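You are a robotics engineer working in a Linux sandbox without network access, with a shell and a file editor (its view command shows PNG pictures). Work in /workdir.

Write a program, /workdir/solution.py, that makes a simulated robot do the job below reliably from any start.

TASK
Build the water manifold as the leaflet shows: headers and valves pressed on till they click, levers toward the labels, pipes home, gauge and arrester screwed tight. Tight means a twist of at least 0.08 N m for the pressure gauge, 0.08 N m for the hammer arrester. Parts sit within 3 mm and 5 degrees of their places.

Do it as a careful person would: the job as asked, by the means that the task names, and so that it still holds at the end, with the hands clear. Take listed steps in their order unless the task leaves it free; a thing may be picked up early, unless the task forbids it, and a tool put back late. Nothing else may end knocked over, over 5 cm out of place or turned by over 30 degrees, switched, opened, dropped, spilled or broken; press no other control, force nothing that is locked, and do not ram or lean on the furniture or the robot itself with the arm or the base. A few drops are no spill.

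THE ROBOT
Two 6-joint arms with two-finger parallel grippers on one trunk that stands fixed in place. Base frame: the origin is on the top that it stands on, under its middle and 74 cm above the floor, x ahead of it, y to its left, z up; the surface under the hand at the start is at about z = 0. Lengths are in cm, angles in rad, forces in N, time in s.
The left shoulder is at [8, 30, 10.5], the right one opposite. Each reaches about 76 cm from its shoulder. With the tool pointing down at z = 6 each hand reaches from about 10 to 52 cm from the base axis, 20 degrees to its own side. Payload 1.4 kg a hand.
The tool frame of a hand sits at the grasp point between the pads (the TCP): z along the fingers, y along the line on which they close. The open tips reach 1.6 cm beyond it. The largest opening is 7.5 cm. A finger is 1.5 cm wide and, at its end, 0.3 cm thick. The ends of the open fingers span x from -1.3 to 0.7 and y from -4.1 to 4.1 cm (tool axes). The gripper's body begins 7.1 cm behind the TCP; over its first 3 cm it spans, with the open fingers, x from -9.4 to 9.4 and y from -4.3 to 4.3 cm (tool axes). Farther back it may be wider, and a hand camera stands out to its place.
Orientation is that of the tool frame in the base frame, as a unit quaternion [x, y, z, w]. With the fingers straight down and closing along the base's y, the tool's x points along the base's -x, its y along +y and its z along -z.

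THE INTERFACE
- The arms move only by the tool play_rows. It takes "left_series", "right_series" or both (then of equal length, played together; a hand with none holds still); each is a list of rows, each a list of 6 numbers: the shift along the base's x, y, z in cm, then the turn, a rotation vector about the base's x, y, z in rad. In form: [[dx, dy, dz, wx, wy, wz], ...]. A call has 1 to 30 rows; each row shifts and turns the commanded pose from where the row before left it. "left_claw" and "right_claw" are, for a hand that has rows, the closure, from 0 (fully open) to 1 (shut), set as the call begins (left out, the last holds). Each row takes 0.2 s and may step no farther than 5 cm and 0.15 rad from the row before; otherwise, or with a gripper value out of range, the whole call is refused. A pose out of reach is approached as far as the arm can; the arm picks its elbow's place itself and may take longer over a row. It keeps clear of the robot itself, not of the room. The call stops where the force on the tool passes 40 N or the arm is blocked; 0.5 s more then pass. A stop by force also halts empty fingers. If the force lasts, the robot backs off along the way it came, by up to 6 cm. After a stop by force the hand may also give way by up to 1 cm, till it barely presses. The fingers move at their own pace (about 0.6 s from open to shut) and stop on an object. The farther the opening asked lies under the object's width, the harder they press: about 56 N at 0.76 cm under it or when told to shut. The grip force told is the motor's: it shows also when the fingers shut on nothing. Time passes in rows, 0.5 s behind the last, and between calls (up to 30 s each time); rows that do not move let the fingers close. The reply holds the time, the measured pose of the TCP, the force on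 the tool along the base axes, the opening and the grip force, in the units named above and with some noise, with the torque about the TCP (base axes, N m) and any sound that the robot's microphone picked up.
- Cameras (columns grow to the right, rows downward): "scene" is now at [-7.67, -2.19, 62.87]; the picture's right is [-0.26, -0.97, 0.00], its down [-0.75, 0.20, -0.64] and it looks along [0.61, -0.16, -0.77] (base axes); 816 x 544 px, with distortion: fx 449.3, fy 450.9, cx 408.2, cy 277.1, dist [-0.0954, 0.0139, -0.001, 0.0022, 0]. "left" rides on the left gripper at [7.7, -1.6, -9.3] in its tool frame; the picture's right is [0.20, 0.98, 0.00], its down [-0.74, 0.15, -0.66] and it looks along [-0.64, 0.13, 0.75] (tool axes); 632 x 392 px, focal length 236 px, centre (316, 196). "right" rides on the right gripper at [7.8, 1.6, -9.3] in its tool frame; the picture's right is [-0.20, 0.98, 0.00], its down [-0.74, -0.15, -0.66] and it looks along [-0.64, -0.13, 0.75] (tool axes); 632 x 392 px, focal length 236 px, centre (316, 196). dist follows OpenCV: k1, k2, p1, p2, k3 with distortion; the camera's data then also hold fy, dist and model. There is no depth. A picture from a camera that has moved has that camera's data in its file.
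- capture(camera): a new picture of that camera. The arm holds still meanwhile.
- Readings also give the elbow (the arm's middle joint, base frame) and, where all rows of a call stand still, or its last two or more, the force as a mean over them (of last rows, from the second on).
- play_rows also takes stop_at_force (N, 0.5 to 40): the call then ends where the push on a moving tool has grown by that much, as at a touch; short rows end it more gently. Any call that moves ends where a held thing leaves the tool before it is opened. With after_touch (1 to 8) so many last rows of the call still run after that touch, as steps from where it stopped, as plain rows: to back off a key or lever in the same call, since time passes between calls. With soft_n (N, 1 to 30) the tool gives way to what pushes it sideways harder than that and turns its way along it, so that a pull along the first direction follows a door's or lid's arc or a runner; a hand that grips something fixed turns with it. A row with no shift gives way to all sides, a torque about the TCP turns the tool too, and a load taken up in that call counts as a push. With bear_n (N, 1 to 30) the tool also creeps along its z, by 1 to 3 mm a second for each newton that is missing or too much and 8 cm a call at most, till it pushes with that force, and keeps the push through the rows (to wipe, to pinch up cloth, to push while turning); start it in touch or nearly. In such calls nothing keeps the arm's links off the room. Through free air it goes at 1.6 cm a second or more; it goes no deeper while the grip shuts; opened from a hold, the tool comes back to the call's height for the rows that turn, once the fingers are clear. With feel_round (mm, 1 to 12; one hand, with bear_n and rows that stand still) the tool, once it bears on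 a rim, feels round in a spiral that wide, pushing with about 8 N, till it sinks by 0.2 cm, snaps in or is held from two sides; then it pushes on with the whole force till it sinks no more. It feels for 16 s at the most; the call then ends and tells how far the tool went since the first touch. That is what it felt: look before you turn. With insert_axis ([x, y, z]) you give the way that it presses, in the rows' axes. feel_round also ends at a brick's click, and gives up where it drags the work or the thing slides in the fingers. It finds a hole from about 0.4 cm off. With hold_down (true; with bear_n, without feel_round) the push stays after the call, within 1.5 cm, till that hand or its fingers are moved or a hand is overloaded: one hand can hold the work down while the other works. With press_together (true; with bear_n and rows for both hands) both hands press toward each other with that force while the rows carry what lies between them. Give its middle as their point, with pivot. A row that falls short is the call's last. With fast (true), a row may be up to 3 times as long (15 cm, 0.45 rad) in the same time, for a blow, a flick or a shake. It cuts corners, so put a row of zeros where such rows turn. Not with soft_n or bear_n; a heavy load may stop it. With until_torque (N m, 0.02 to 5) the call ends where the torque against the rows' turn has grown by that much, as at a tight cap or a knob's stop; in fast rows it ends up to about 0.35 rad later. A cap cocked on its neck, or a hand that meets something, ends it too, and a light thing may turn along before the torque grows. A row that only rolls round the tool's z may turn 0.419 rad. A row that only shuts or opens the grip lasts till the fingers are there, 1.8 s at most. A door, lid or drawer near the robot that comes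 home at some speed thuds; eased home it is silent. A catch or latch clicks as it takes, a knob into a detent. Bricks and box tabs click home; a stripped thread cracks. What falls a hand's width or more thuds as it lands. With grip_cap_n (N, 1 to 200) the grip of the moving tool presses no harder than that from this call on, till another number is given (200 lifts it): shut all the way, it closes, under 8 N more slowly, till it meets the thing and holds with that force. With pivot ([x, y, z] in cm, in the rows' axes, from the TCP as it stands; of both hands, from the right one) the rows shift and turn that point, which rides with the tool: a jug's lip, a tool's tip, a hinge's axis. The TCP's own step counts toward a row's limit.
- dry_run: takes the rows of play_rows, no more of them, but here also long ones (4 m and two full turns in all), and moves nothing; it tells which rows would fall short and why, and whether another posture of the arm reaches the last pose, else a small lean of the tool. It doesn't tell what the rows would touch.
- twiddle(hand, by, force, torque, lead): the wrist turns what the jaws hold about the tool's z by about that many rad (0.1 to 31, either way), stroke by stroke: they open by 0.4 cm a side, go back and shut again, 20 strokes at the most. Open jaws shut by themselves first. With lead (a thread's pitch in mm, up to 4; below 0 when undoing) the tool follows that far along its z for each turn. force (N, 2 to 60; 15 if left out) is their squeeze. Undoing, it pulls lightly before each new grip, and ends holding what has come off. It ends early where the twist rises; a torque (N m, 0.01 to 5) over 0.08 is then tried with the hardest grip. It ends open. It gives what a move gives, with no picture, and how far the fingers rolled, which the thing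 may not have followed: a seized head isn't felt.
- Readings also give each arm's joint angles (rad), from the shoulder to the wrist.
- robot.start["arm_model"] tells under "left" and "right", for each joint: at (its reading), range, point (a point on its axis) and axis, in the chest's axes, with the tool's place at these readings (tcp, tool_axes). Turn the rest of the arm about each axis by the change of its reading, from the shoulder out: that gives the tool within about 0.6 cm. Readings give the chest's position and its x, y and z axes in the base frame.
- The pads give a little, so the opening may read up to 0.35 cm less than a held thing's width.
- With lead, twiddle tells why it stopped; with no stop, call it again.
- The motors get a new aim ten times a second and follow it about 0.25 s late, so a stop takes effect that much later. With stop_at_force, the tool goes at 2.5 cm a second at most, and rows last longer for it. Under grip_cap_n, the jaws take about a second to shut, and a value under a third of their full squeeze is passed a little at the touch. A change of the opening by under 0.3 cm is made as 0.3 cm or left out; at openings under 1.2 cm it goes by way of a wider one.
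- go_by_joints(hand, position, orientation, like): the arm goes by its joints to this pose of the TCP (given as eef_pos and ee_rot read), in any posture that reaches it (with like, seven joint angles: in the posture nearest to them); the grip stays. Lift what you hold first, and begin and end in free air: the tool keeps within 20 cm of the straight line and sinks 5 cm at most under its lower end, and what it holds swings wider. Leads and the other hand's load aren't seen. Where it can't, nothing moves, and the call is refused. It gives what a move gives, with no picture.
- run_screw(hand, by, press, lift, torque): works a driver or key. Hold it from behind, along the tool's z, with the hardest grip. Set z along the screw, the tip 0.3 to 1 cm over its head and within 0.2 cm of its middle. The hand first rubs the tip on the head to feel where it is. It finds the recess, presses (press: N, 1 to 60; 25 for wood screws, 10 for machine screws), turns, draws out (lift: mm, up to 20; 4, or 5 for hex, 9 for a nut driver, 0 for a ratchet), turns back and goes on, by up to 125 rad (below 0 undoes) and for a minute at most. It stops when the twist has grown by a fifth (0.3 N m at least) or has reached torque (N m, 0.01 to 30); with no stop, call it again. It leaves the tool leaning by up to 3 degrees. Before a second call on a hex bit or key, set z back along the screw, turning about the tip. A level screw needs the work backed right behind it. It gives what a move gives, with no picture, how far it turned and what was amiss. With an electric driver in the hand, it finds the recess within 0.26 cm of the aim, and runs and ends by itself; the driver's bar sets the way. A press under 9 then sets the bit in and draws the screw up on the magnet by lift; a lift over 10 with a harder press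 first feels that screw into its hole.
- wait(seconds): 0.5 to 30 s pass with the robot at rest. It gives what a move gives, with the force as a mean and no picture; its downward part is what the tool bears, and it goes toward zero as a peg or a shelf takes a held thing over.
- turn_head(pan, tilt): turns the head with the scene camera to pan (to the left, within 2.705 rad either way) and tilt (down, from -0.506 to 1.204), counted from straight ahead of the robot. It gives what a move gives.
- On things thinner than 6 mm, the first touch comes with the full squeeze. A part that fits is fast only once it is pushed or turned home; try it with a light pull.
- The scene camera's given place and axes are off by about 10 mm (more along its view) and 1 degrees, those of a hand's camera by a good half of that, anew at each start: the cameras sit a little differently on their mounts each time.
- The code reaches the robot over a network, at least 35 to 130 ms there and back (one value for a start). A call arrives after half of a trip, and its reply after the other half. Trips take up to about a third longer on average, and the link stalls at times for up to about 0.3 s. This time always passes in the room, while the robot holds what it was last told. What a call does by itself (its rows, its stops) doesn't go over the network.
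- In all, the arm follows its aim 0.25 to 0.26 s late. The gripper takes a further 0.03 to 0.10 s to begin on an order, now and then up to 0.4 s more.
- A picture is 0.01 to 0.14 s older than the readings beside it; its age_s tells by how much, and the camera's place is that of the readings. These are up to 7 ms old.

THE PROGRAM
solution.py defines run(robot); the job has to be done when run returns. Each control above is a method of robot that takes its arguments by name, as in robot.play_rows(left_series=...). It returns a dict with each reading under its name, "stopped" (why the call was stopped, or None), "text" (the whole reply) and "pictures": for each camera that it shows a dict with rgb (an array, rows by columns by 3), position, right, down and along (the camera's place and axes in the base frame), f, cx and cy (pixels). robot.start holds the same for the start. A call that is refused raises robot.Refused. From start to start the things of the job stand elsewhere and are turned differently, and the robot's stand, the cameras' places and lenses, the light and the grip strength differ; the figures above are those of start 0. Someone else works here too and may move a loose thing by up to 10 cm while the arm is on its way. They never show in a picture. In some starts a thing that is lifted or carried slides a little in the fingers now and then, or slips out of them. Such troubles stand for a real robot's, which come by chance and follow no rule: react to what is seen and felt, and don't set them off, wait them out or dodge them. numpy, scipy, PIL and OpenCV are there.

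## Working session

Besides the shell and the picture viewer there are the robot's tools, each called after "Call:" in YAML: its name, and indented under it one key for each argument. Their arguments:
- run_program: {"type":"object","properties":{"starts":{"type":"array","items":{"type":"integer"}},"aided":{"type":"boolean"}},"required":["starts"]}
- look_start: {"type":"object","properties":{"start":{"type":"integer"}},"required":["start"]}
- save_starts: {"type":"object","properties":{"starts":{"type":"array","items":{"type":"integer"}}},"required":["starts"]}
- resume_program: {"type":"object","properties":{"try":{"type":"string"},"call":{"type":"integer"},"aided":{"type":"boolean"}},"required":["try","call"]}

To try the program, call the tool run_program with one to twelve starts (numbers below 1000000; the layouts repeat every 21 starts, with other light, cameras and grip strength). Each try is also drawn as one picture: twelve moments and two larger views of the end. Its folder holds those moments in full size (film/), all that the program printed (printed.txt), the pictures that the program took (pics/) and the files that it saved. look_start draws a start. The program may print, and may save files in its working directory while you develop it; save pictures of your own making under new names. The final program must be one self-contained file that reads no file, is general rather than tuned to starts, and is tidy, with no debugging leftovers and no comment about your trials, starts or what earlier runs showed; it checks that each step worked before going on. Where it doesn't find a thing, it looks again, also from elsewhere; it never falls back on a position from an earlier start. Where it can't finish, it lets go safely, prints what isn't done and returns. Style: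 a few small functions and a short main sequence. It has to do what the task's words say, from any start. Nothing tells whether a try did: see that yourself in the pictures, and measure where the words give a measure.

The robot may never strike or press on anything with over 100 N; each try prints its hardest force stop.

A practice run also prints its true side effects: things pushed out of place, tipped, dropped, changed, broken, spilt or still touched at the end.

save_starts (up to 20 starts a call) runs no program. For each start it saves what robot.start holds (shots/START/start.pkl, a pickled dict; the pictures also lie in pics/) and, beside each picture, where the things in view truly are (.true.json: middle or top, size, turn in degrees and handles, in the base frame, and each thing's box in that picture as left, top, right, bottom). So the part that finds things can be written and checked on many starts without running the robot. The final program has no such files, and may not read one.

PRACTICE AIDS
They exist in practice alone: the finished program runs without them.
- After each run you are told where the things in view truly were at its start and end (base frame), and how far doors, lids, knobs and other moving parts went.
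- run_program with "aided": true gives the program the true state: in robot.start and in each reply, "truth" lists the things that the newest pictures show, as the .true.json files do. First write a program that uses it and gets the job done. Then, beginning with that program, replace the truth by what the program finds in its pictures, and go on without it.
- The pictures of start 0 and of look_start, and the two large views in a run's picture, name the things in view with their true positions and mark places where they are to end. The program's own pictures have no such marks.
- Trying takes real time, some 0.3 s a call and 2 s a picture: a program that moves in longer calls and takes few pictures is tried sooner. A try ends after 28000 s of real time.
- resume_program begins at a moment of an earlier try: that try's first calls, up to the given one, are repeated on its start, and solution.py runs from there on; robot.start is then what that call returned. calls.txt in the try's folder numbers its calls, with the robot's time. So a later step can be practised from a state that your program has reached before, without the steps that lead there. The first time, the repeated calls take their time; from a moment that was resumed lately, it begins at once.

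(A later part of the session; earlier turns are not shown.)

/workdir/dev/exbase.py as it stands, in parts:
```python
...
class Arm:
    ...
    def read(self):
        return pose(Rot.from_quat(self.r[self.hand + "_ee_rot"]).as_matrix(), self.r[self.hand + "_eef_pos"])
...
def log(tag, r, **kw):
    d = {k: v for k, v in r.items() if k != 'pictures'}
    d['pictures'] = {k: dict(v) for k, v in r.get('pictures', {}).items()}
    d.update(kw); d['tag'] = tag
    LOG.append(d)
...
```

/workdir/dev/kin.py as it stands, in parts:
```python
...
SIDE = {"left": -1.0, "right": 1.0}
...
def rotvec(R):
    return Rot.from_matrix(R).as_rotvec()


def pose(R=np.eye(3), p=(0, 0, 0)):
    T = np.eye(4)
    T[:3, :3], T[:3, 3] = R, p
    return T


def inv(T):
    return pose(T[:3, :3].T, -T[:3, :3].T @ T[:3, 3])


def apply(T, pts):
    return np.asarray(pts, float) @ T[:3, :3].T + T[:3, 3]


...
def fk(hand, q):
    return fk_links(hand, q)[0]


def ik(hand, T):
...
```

View /workdir/v/a.png

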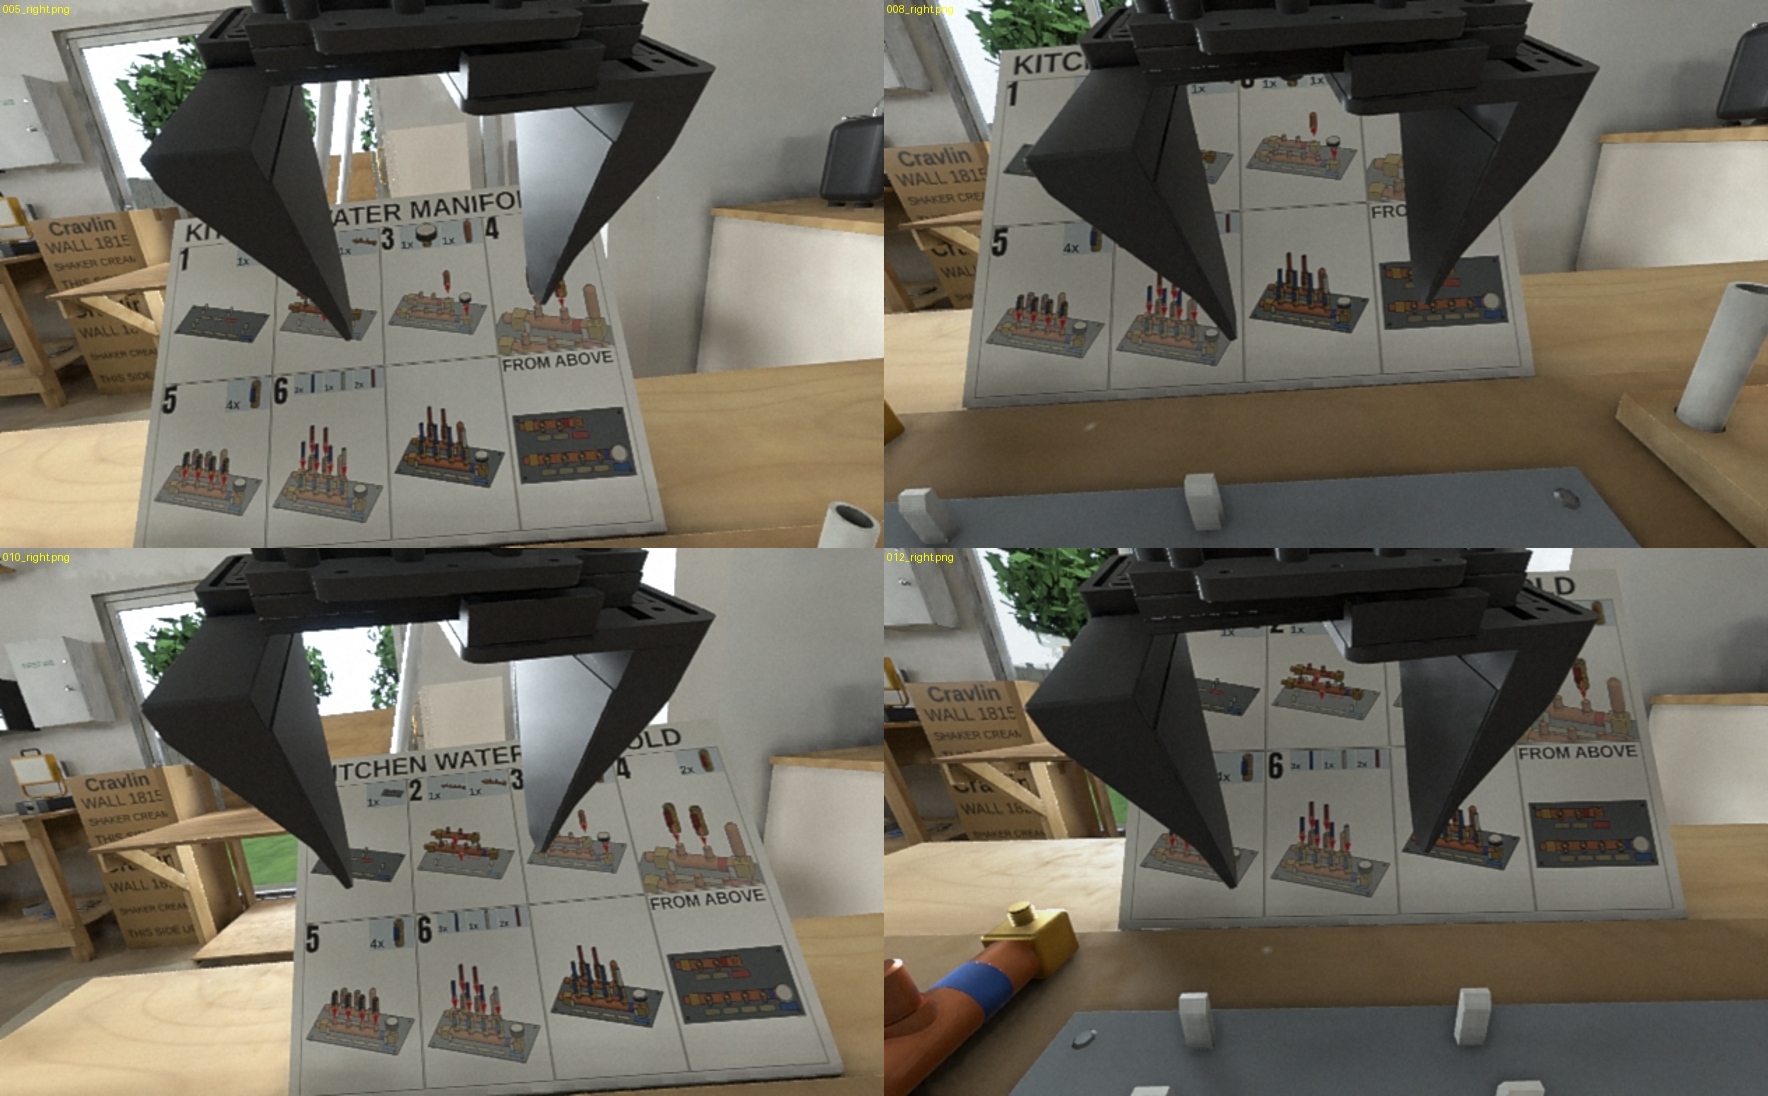

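View /workdir/v/b.png

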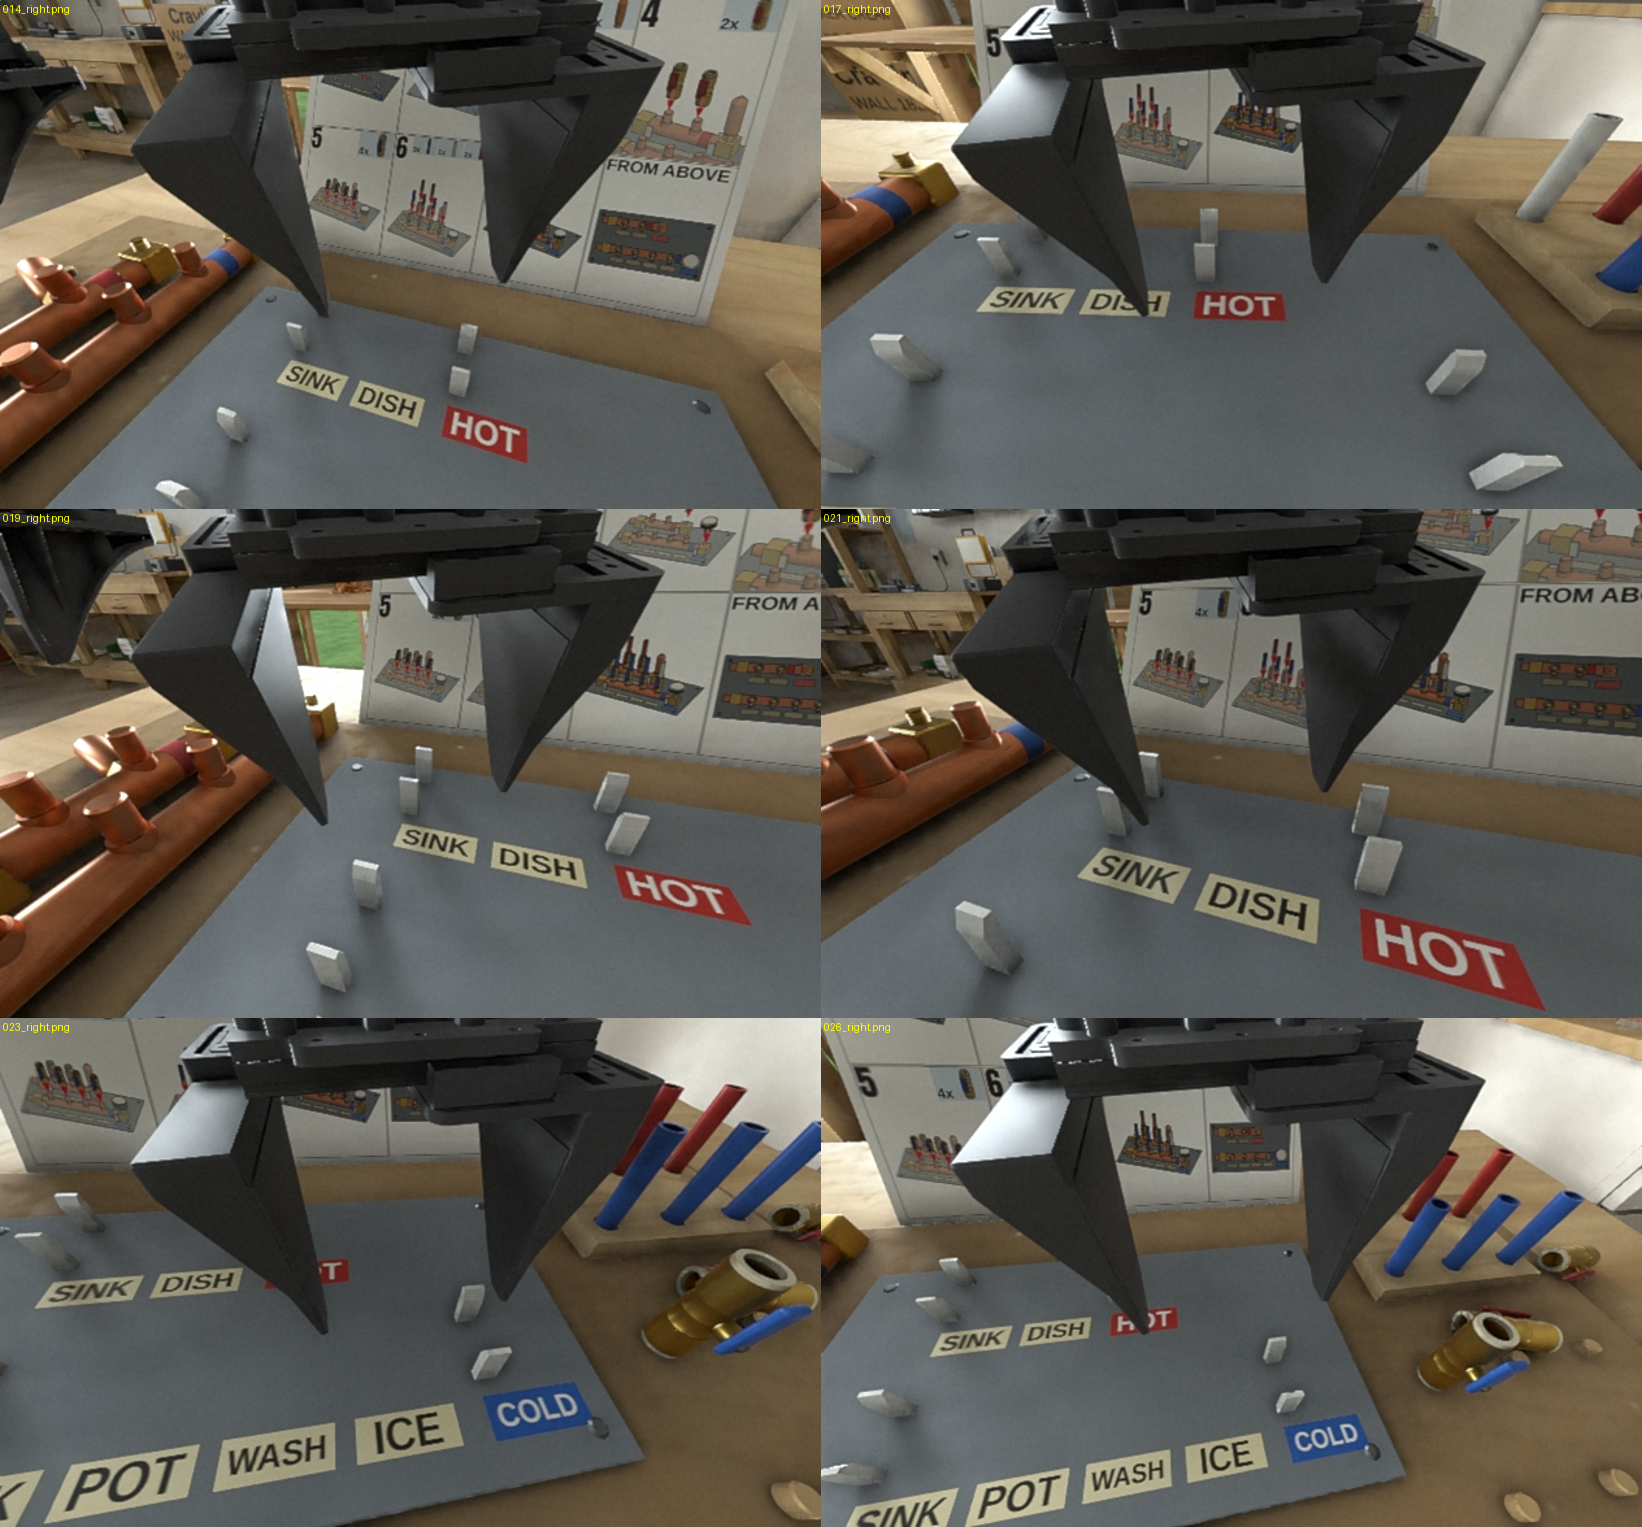

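View /workdir/v/c.png

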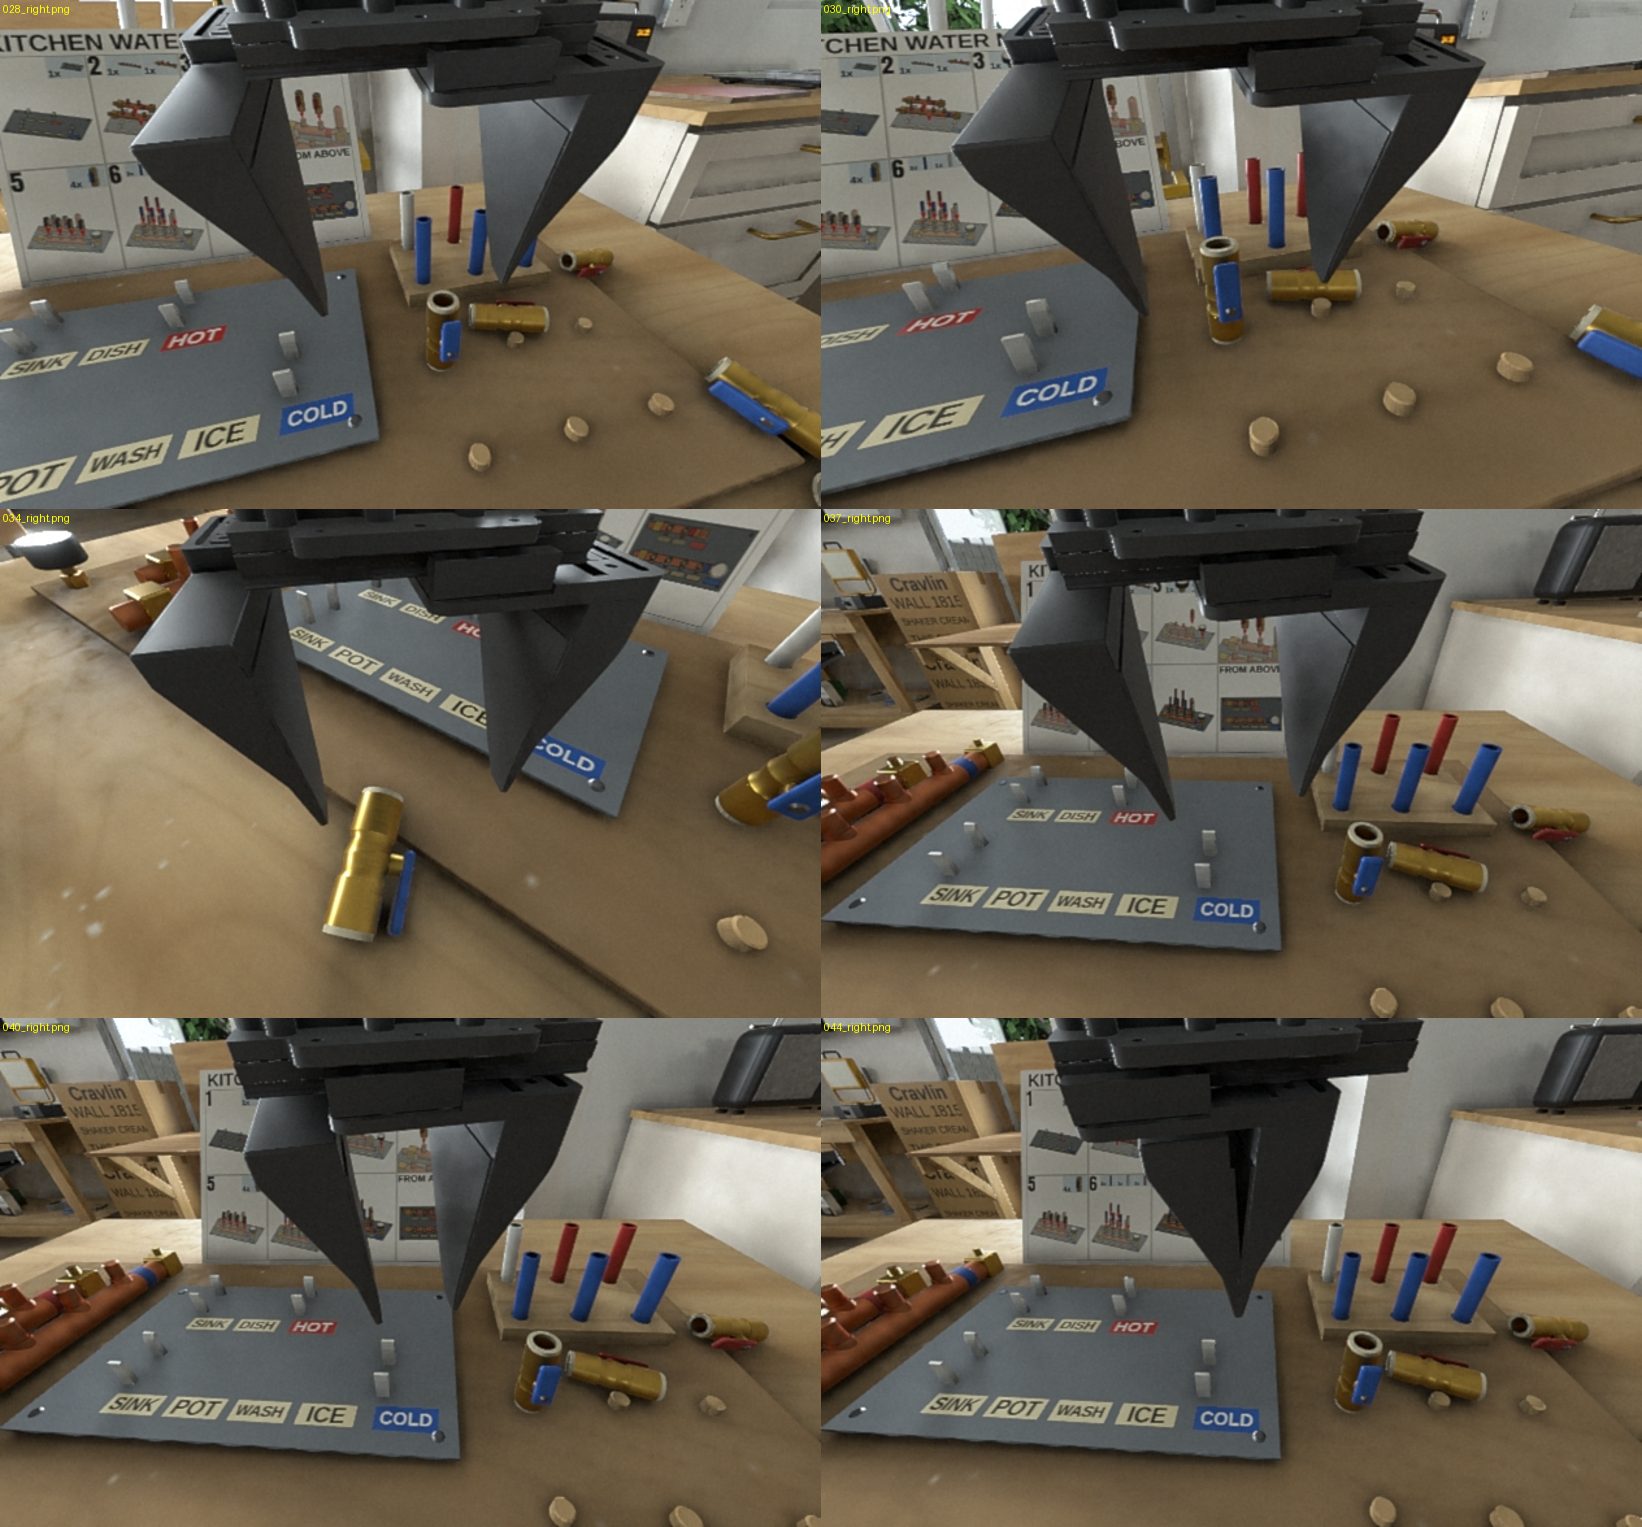

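View /workdir/v/d.png

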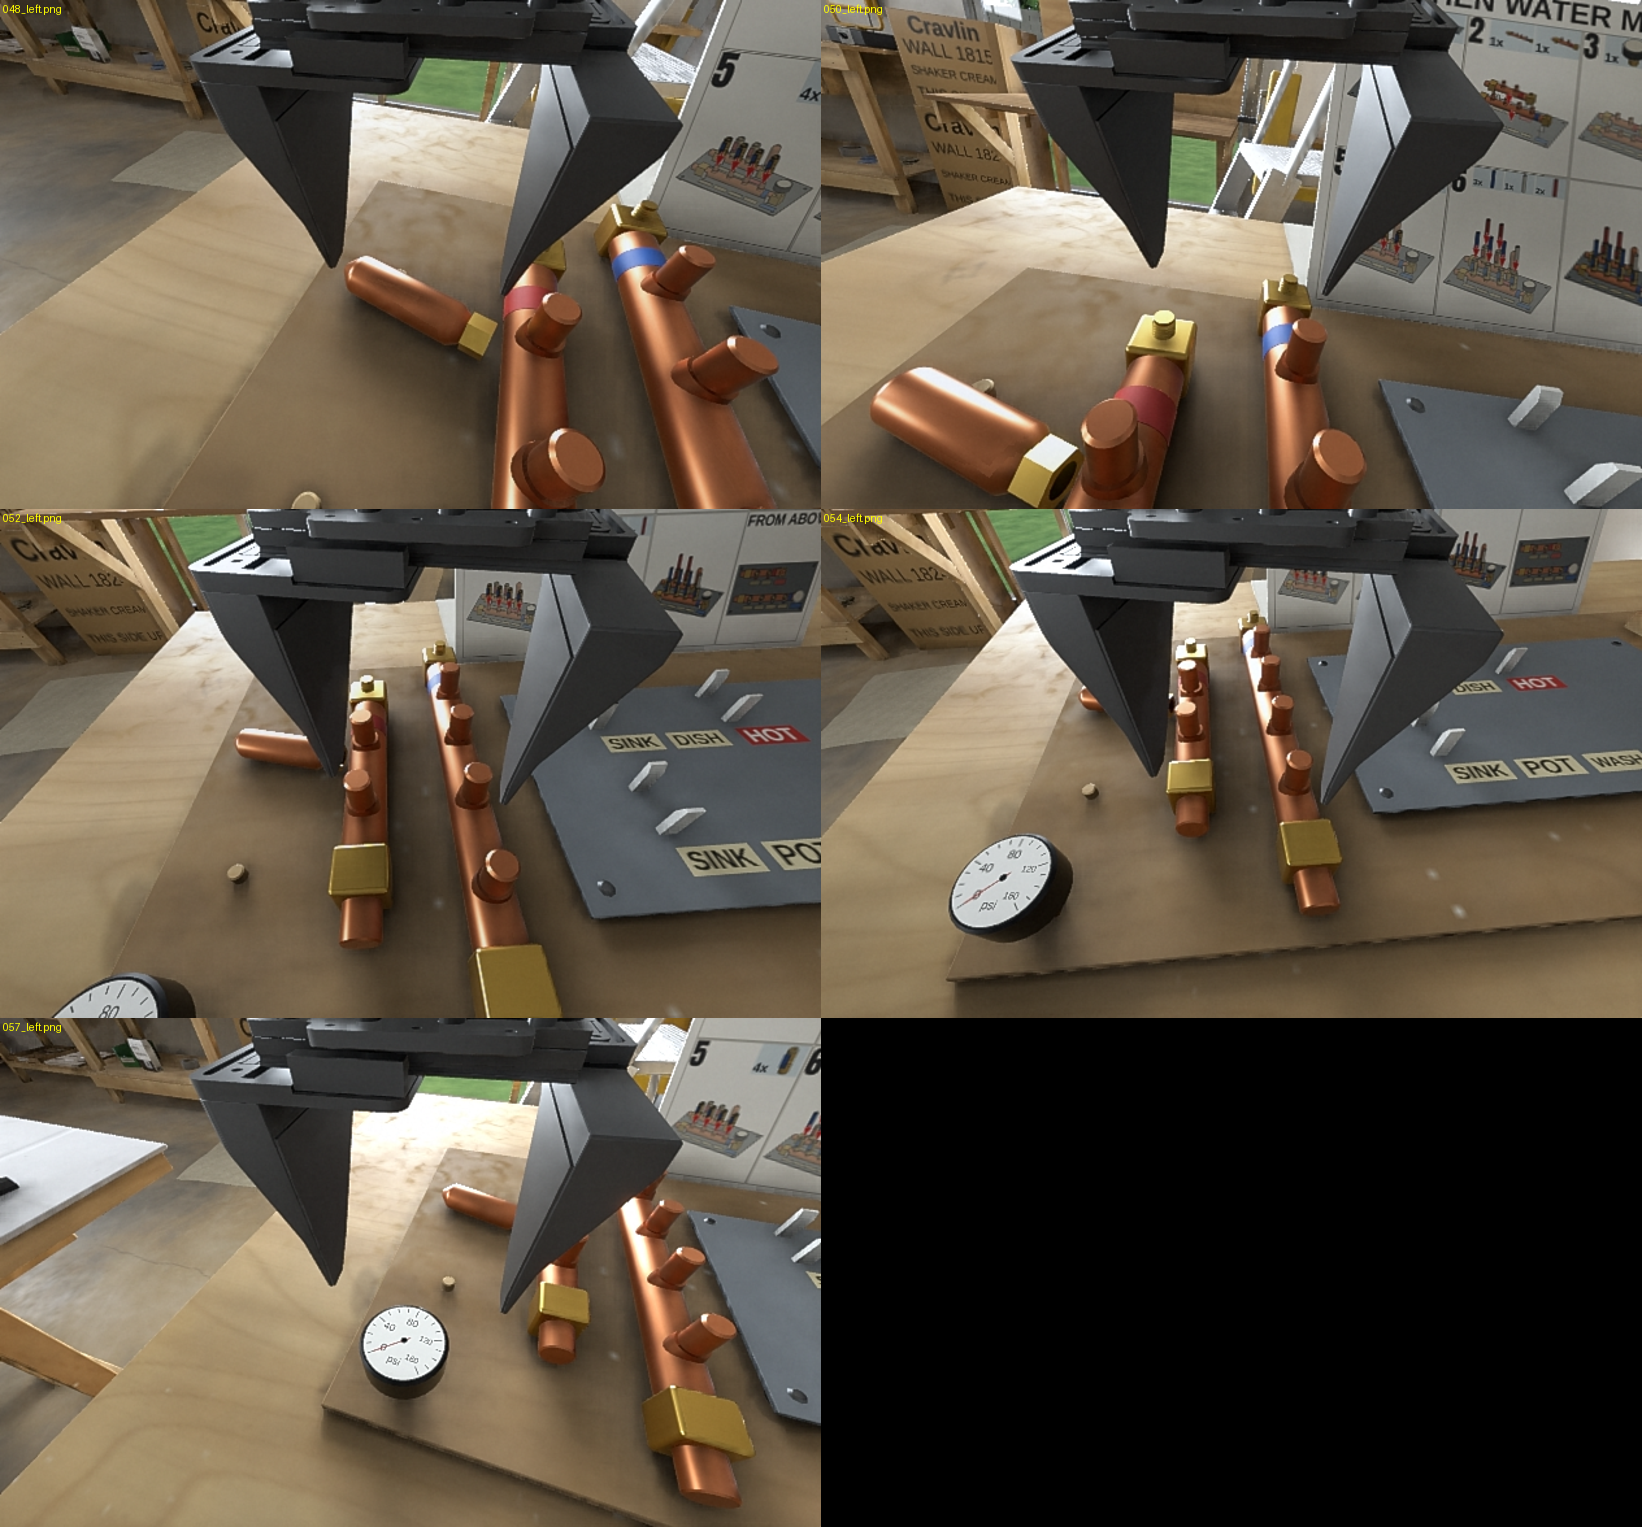

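```bash
cd /workdir; cat > dev/t2.py <<'EOF'
import sys; sys.path.insert(0,'dev')
from kin import *
import pickle
np.set_printoptions(precision=3, suppress=True, linewidth=170)
L=pickle.load(open('runs/004_start0/log.pkl','rb'))
def jac(h,q):
    T=fk(h,q);J=np.zeros((6,6))
    for i in range(6):
        d=np.zeros(6);d[i]=1e-5;T2=fk(h,q+d)
        J[:3,i]=(T2[:3,3]-T[:3,3])/1e-5/100;J[3:,i]=rotvec(T2[:3,:3]@T[:3,:3].T)/1e-5
    return J
prev={h:np.delete(L[0][h+'_joint angles'],2) for h in SIDE}
E=[];TA=[]
for d in L:
    if d['tag']!='play': continue
    h=d['hand'];q=np.delete(d[h+'_joint angles'],2);qc=ik(h,d['cmd'])
    tau=jac(h,q).T@np.r_[d[h+'_force'],d[h+'_torque']]
    print(h[0],'move',(q-prev[h]).round(2),'err',qc-q,'tau',tau.round(2)); prev[h]=q
    E.append(qc-q);TA.append(tau)
E=np.array(E);TA=np.array(TA)
for i in range(6): print(i,np.polyfit(E[:,i],TA[:,i],1))
print(L[2]['truth'] if 'truth' in L[2] else None)
print(L[1].keys())
EOF
python3 dev/t2.py
```

```text
r move [-0.03 -0.4  -0.02 -0.1  -0.03  0.89] err [ 0.01  -0.009  0.    -0.028  0.026  0.038] tau [-0.29 -0.12 -0.48 -0.22  0.18 -0.11]
r move [ 1.13  0.15 -0.1  -0.06  0.04  0.06] err [ 0.007  0.018 -0.028 -0.02  -0.017 -0.023] tau [-0.37  0.77  1.61  0.99  0.24  0.03]
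r move [ 0.18  0.5  -0.6  -0.03  0.06  0.11] err [ 0.006  0.019 -0.017  0.026  0.02   0.014] tau [-0.39  0.52  1.01  0.75  0.09 -0.1 ]
r move [ 0.   -0.04  0.5  -0.36  0.    0.  ] err [ 0.006 -0.033  0.014 -0.053  0.017  0.011] tau [-0.28 -0.4  -1.56 -1.17  0.09 -0.08]
r move [ 0.29  0.35 -0.99  0.53  0.15  0.23] err [-0.001  0.043 -0.056  0.091  0.024  0.016] tau [-0.34  1.14  1.49  1.31  0.07 -0.23]
r move [ 0.   -0.13  0.7  -0.41  0.01  0.01] err [-0.001 -0.039  0.013 -0.052  0.015  0.009] tau [ 0.16 -0.22 -1.66 -1.47 -0.08  0.02]
r move [-0.03 -0.05 -0.06  0.35 -0.2  -0.27] err [-0.005 -0.03  -0.025  0.042 -0.023 -0.025] tau [-0.16  0.62  0.33 -0.16  0.1   0.05]
r move [-0.09 -0.09  0.41 -0.24  0.02  0.19] err [-0.007 -0.035  0.012 -0.053  0.023  0.035] tau [ 0.07 -0.36 -1.47 -1.09 -0.09  0.01]
r move [ 0.26  0.16 -0.28  0.    0.   -0.02] err [ 0.002  0.032 -0.027  0.035  0.004 -0.02 ] tau [-0.27  0.66  1.66  1.21  0.14 -0.03]
r move [-0.15 -0.02  0.12 -0.17  0.   -0.15] err [-0.006 -0.037  0.015 -0.044 -0.017 -0.027] tau [ 0.06 -0.77 -2.06 -1.45 -0.01  0.13]
r move [-0.25 -0.22  0.28  0.3  -0.04  0.23] err [-0.011 -0.029  0.012  0.026 -0.022  0.016] tau [-0.08 -0.19 -1.49 -1.28  0.09 -0.01]
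r move [ 0.   -0.02 -0.2   0.22 -0.01  0.  ] err [-0.011 -0.021 -0.013  0.048 -0.016  0.013] tau [-0.03  0.43  0.52  0.04  0.14 -0.08]
r move [-0.38 -0.64  0.45 -0.12  0.01 -0.33] err [-0.005 -0.008  0.016 -0.034 -0.021 -0.033] tau [ 0.34 -0.03 -0.72 -0.48 -0.3   0.17]
r move [-0.23 -0.13  0.35 -0.35 -0.11 -0.21] err [-0.013 -0.01   0.018 -0.065 -0.029 -0.029] tau [ 0.17 -0.23 -1.22 -0.78 -0.2   0.1 ]
r move [ 0.59  0.22 -0.31  0.38 -0.01 -0.46] err [ 0.002  0.015 -0.021  0.034 -0.006 -0.033] tau [-0.23  0.31  1.15  0.56  0.12  0.14]
r move [ 0.38  0.15  0.2  -0.17  0.08  0.56] err [ 0.008  0.013  0.01  -0.034  0.025  0.048] tau [-0.29 -0.14 -0.05  0.28  0.23 -0.11]
r move [-0.47 -0.23 -0.28  0.15  0.02  0.06] err [-0.017 -0.01  -0.018  0.029 -0.     0.016] tau [ 0.2   0.34  0.45 -0.09 -0.11 -0.08]
r move [-0.01  0.    0.    0.01 -0.    0.  ] err [-0.01  -0.01  -0.018  0.022  0.002  0.016] tau [ 0.18  0.28  0.24 -0.2  -0.11 -0.01]
r move [0. 0. 0. 0. 0. 0.] err [-0.01  -0.01  -0.018  0.021  0.002  0.016] tau [ 0.33  0.4   0.41 -0.21 -0.23  0.03]
r move [-0.  0. -0.  0.  0.  0.] err [-0.008 -0.01  -0.016  0.021  0.002  0.016] tau [ 0.18  0.35  0.5  -0.06 -0.09  0.01]
r move [0. 0. 0. 0. 0. 0.] err [-0.008 -0.01  -0.016  0.019  0.002  0.016] tau [ 0.15  0.45  0.67 -0.03 -0.05 -0.01]
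r move [0. 0. 0. 0. 0. 0.] err [-0.008 -0.01  -0.016  0.019  0.002  0.014] tau [ 0.21  0.17  0.38 -0.06 -0.12 -0.01]
l move [ 0.07 -0.12  0.31 -0.29  0.01  0.05] err [ 0.005 -0.034  0.025 -0.062  0.025  0.02 ] tau [ 0.04 -0.35 -1.37 -1.04 -0.05 -0.05]
l move [ 0.24  0.   -0.07 -0.23  0.05  0.06] err [ 0.004  0.021 -0.026 -0.018  0.025  0.015] tau [ 0.12  0.38  1.15  0.88 -0.06 -0.06]
l move [ 0.15 -0.12  0.12  0.4  -0.02  0.  ] err [ 0.005 -0.024  0.014  0.026 -0.021  0.005] tau [-0.41 -0.33 -1.46 -1.13  0.32 -0.04]
l move [ 0.1  -0.2   0.22  0.01 -0.    0.09] err [ 0.008 -0.016  0.01   0.004 -0.019  0.022] tau [-0.03 -0.22 -0.88 -0.58  0.1  -0.02]
l move [-0.52 -0.23  0.19  0.03  0.   -0.13] err [-0.003 -0.016  0.019  0.011 -0.021 -0.028] tau [-0.   -0.3  -1.02 -0.62 -0.04  0.11]
0 [-20.941  -0.08 ]
1 [14.525  0.246]
2 [-51.187  -0.403]
3 [11.058 -0.228]
4 [0.191 0.013]
5 [-2.787  0.005]
[{'name': 'blue plastic pipe', 'centre': [40.8, -35.0, 5.4], 'size': [1.6, 1.6, 9.0], 'yaw': -90.0, 'tilt': 0, 'foot_top_z': [0.9, 9.9]}, {'name': 'blue plastic pipe', 'centre': [40.8, -41.0, 5.4], 'size': [1.6, 1.6, 9.0], 'yaw': -90.0, 'tilt': 0, 'foot_top_z': [0.9, 9.9]}, {'name': 'blue plastic pipe', 'centre': [40.8, -47.0, 5.4], 'size': [1.6, 1.6, 9.0], 'yaw': -90.0, 'tilt': 0, 'foot_top_z': [0.9, 9.9]}, {'name': 'white plastic pipe', 'centre': [47.8, -35.0, 5.4], 'size': [1.6, 1.6, 9.0], 'yaw': -90.0, 'tilt': 0, 'foot_top_z': [0.9, 9.9]}, {'name': 'red plastic pipe', 'centre': [47.8, -41.0, 5.4], 'size': [1.6, 1.6, 9.0], 'yaw': -90.0, 'tilt': 0, 'foot_top_z': [0.9, 9.9]}, {'name': 'red plastic pipe', 'centre': [47.8, -47.0, 5.4], 'size': [1.6, 1.6, 9.0], 'yaw': -90.0, 'tilt': 0, 'foot_top_z': [0.9, 9.9]}, {'name': 'cold water header', 'centre': [36.1, 13.5, 3.7], 'size': [31.8, 3.2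, 5.6], 'yaw': 0.0, 'tilt': 0, 'foot_top_z': [0.9, 6.5]}, {'name': 'pressure gauge', 'centre': [22.3, 29.5, 3.2], 'size': [5.0, 5.0, 4.6], 'yaw': -96.0, 'tilt': 0, 'foot_top_z': [0.9, 5.5]}, {'name': 'blue lever valve', 'centre': [21.6, -54.6, 1.7], 'size': [2.4, 3.4, 6.8], 'yaw': -124.0, 'tilt': 81, 'foot_top_z': [-0.1, 3.6]}, {'name': 'blue lever valve', 'centre': [16.9, -18.8, 1.6], 'size': [2.4, 3.4, 6.8], 'yaw': -99.0, 'tilt': 99, 'foot_top_z': [-0.5, 3.7]}, {'name': 'blue lever valve', 'centre': [14.7, -55.0, 1.1], 'size': [2.4, 3.4, 6.8], 'yaw': 141.0, 'tilt': 90, 'foot_top_z': [-0.5, 2.6]}, {'name': 'blue lever valve', 'centre': [31.3, -34.0, 4.3], 'size': [2.4, 3.4, 6.8], 'yaw': -90.0, 'tilt': 0, 'foot_top_z': [0.9, 7.7]}, {'name': 'hot water header', 'centre': [36.1, 20.5, 3.7], 'size': [20.8, 3.2, 5.6], 'yaw': 0.0, 'tilt': 0, 'foot_top_z': [0.9, 6.5]}, {'name': 'hammer arrester', 'centre': [40.2, 27.1, 2.2], 'size': [2.5, 2.5, 9.4], 'yaw': -16.0, 'tilt': 90, 'foot_top_z': [0.6, 3.7]}, {'name': 'red lever valve', 'centre': [40.3, -55.6, 1.7], 'size': [2.4, 3.4, 6.8], 'yaw': -135.0, 'tilt': 79, 'foot_top_z': [-0.5, 3.9]}, {'name': 'red lever valve', 'centre': [34.4, -41.4, 2.0], 'size': [2.4, 3.4, 6.8], 'yaw': -19.0, 'tilt': 90, 'foot_top_z': [0.4, 3.5]}]
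dict_keys(['stopped', 'text', 'time', 'left_eef_pos', 'left_ee_rot', 'left_force', 'left_torque', 'left_width', 'left_finger_force', 'left_joint angles', 'left_elbow', 'right_eef_pos', 'right_ee_rot', 'right_force', 'right_torque', 'right_width', 'right_finger_force', 'right_joint angles', 'right_elbow', "right joints allow a turn about the tool's z of", 'chest position', 'chest axes', 'head pan, tilt', 'truth', 'pictures', 'hand', 'cmd', 'tag'])
```

```bash
cd /workdir; cat > dev/cam.py <<'EOF'
import cv2


class View:
    """A picture with its camera: lens distortion is removed, T is the camera's pose."""

    def __init__(self, pic):
        self.K = np.array([[pic["f"], 0, pic["cx"] - 0.5], [0, pic.get("fy", pic["f"]), pic["cy"] - 0.5], [0, 0, 1]])
        self.rgb = np.ascontiguousarray(pic["rgb"])
        if "dist" in pic:
            self.rgb = cv2.undistort(self.rgb, self.K, np.asarray(pic["dist"], float))
        R = Rot.from_matrix(np.column_stack([pic["right"], pic["down"], pic["along"]])).as_matrix()
        self.T = pose(R, pic["position"])
        self.h, self.w = self.rgb.shape[:2]

    def project(self, pts, T=None):
        c = apply(inv(self.T if T is None else T), pts)
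        return c[..., :2] / np.maximum(c[..., 2:], 0.5) * self.K[[0, 1], [0, 1]] + self.K[:2, 2]

    def rays(self, uv):
        uv = (np.asarray(uv, float) - self.K[:2, 2]) / self.K[[0, 1], [0, 1]]
        return np.concatenate([uv, np.ones(uv.shape[:-1] + (1,))], -1) @ self.T[:3, :3].T

    def on_level(self, uv, z):
        d = self.rays(uv)
        return self.T[:3, 3] + d * ((z - self.T[2, 3]) / np.minimum(d[..., 2:], -1e-3))
EOF
cat > dev/dv.py <<'EOF'
import sys,glob,json,pickle,os
exec(open('/workdir/dev/kin.py').read()); exec(open('/workdir/dev/cam.py').read())
from PIL import Image
np.set_printoptions(precision=3, suppress=True, linewidth=170)
def rundir(n): return sorted(glob.glob(f'/workdir/runs/{n:03d}_*'))[0]
def loadpic(f):
    d=json.load(open(f[:-4]+'.json')); d['rgb']=np.array(Image.open(f).convert('RGB')); return d
def pic(run,n,cam='*'):
    return View(loadpic(glob.glob(f'{rundir(run)}/pics/{n:03d}_{cam}.png')[0]))
def ortho(v,x0,x1,y0,y1,z,s=20):
    X,Y=np.meshgrid(np.arange(x1,x0,-1/s),np.arange(y1,y0,-1/s),indexing='ij')
    uv=v.project(np.stack([X,Y,X*0+z],-1)).astype(np.float32)
    return cv2.remap(v.rgb,uv[...,0],uv[...,1],cv2.INTER_CUBIC)
def save(n,a): Image.fromarray(a).save(f'/workdir/v/{n}.png')
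EOF
cat > dev/t3.py <<'EOF'
exec(open('/workdir/dev/dv.py').read())
L=pickle.load(open('runs/004_start0/log.pkl','rb'))
for d in L:
    for t in d.get('truth',[]):
        if 'board' in t['name']: print(t); break
    else: continue
    break
v=View(loadpic('shots/12/pics/000_scene.png'))
im=ortho(v,10,60,-60,40,1.3,16)
for x in range(10,61,5):
    cv2.line(im,(0,(60-x)*16),(12,(60-x)*16),(255,0,0)); cv2.putText(im,str(x),(14,(60-x)*16),0,.5,(255,255,0))
for y in range(-60,41,5):
    cv2.line(im,((40-y)*16,0),((40-y)*16,12),(255,0,0)); cv2.putText(im,str(y),((40-y)*16,28),0,.5,(255,255,0))
save('a',im)
EOF
python3 dev/t3.py
```

```text
{'name': 'plumbing parts board', 'centre': [36.3, -10.0, 1.4], 'size': [88.0, 35.0, 2.7], 'yaw': -90.0, 'tilt': 0, 'foot_top_z': [0.0, 2.7]}
```

View /workdir/v/a.png

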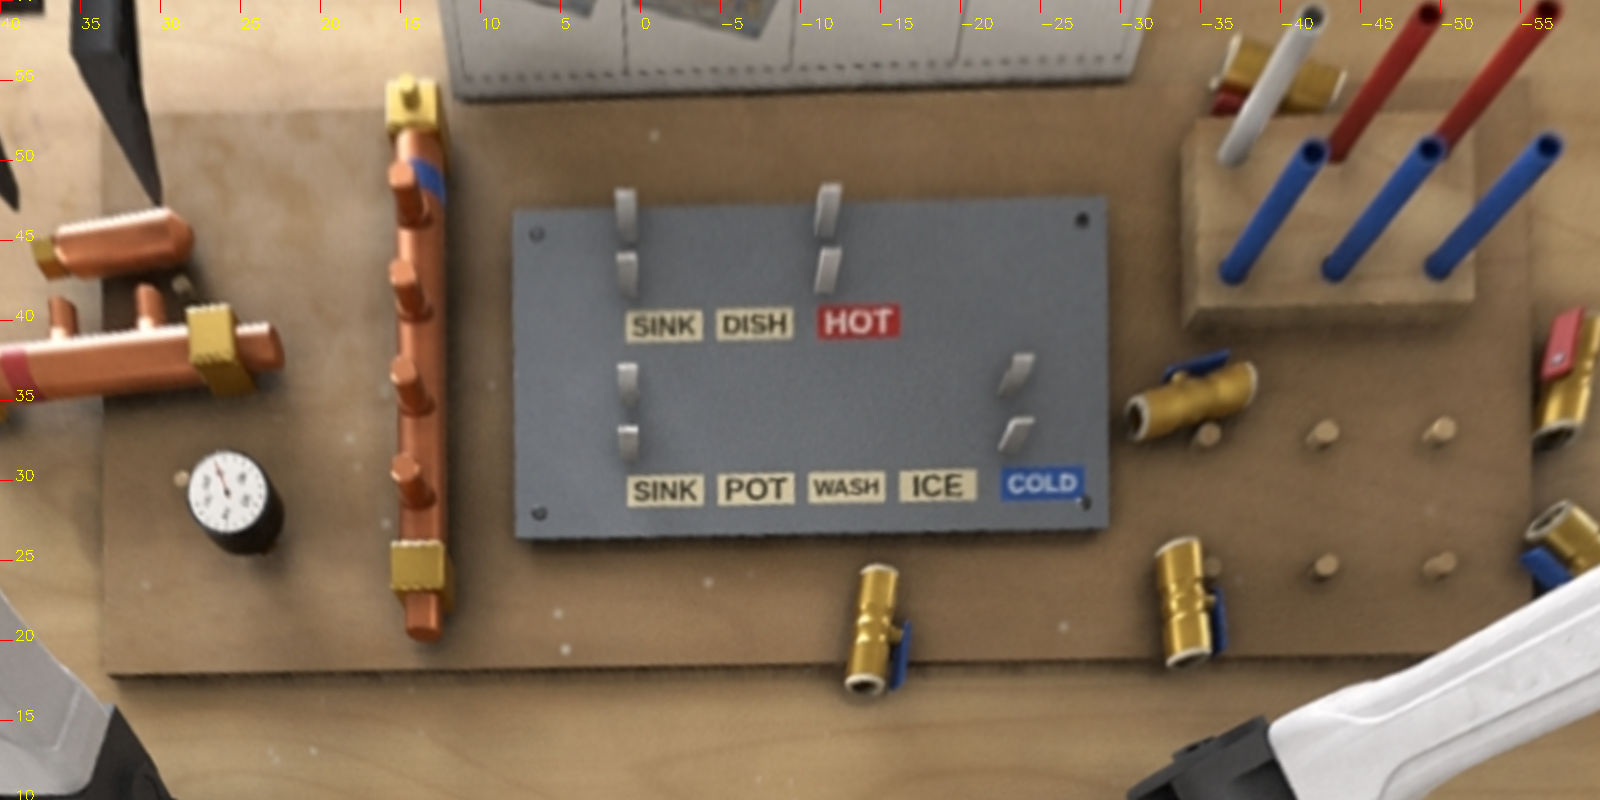

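```bash
cd /workdir; cat > dev/t4.py <<'EOF'
exec(open('/workdir/dev/dv.py').read())
from PIL import ImageDraw
out=[]
for s in [0,3,6,9,10,13,25,31]:
    v=View(loadpic(f'shots/{s}/pics/000_scene.png'))
    o=ortho(v,8,58,-62,40,1.3,8).astype(np.float32)
    l=np.log(o+8)
    a=l[...,0]-l[...,2]; b=l[...,1]-(l[...,0]+l[...,2])/2
    out.append(np.hstack([o.astype(np.uint8),cv2.cvtColor(np.clip(a*110+60,0,255).astype(np.uint8),cv2.COLOR_GRAY2RGB),cv2.cvtColor(np.clip(b*300+100,0,255).astype(np.uint8),cv2.COLOR_GRAY2RGB)]))
save('a',cv2.resize(np.vstack(out[:4]),None,fx=.8,fy=.8,interpolation=cv2.INTER_AREA))
out=[]
for n in [23,28,34,50]:
    o=pic(4,n).rgb[::-1,::-1].astype(np.float32)
    l=np.log(o+8)
    a=l[...,0]-l[...,2]; b=l[...,1]-(l[...,0]+l[...,2])/2
    out.append(np.hstack([o.astype(np.uint8),cv2.cvtColor(np.clip(a*110+60,0,255).astype(np.uint8),cv2.COLOR_GRAY2RGB),cv2.cvtColor(np.clip(b*300+100,0,255).astype(np.uint8),cv2.COLOR_GRAY2RGB)]))
save('b',np.vstack(out))
EOF
python3 dev/t4.py
```

```text
(no output)
```

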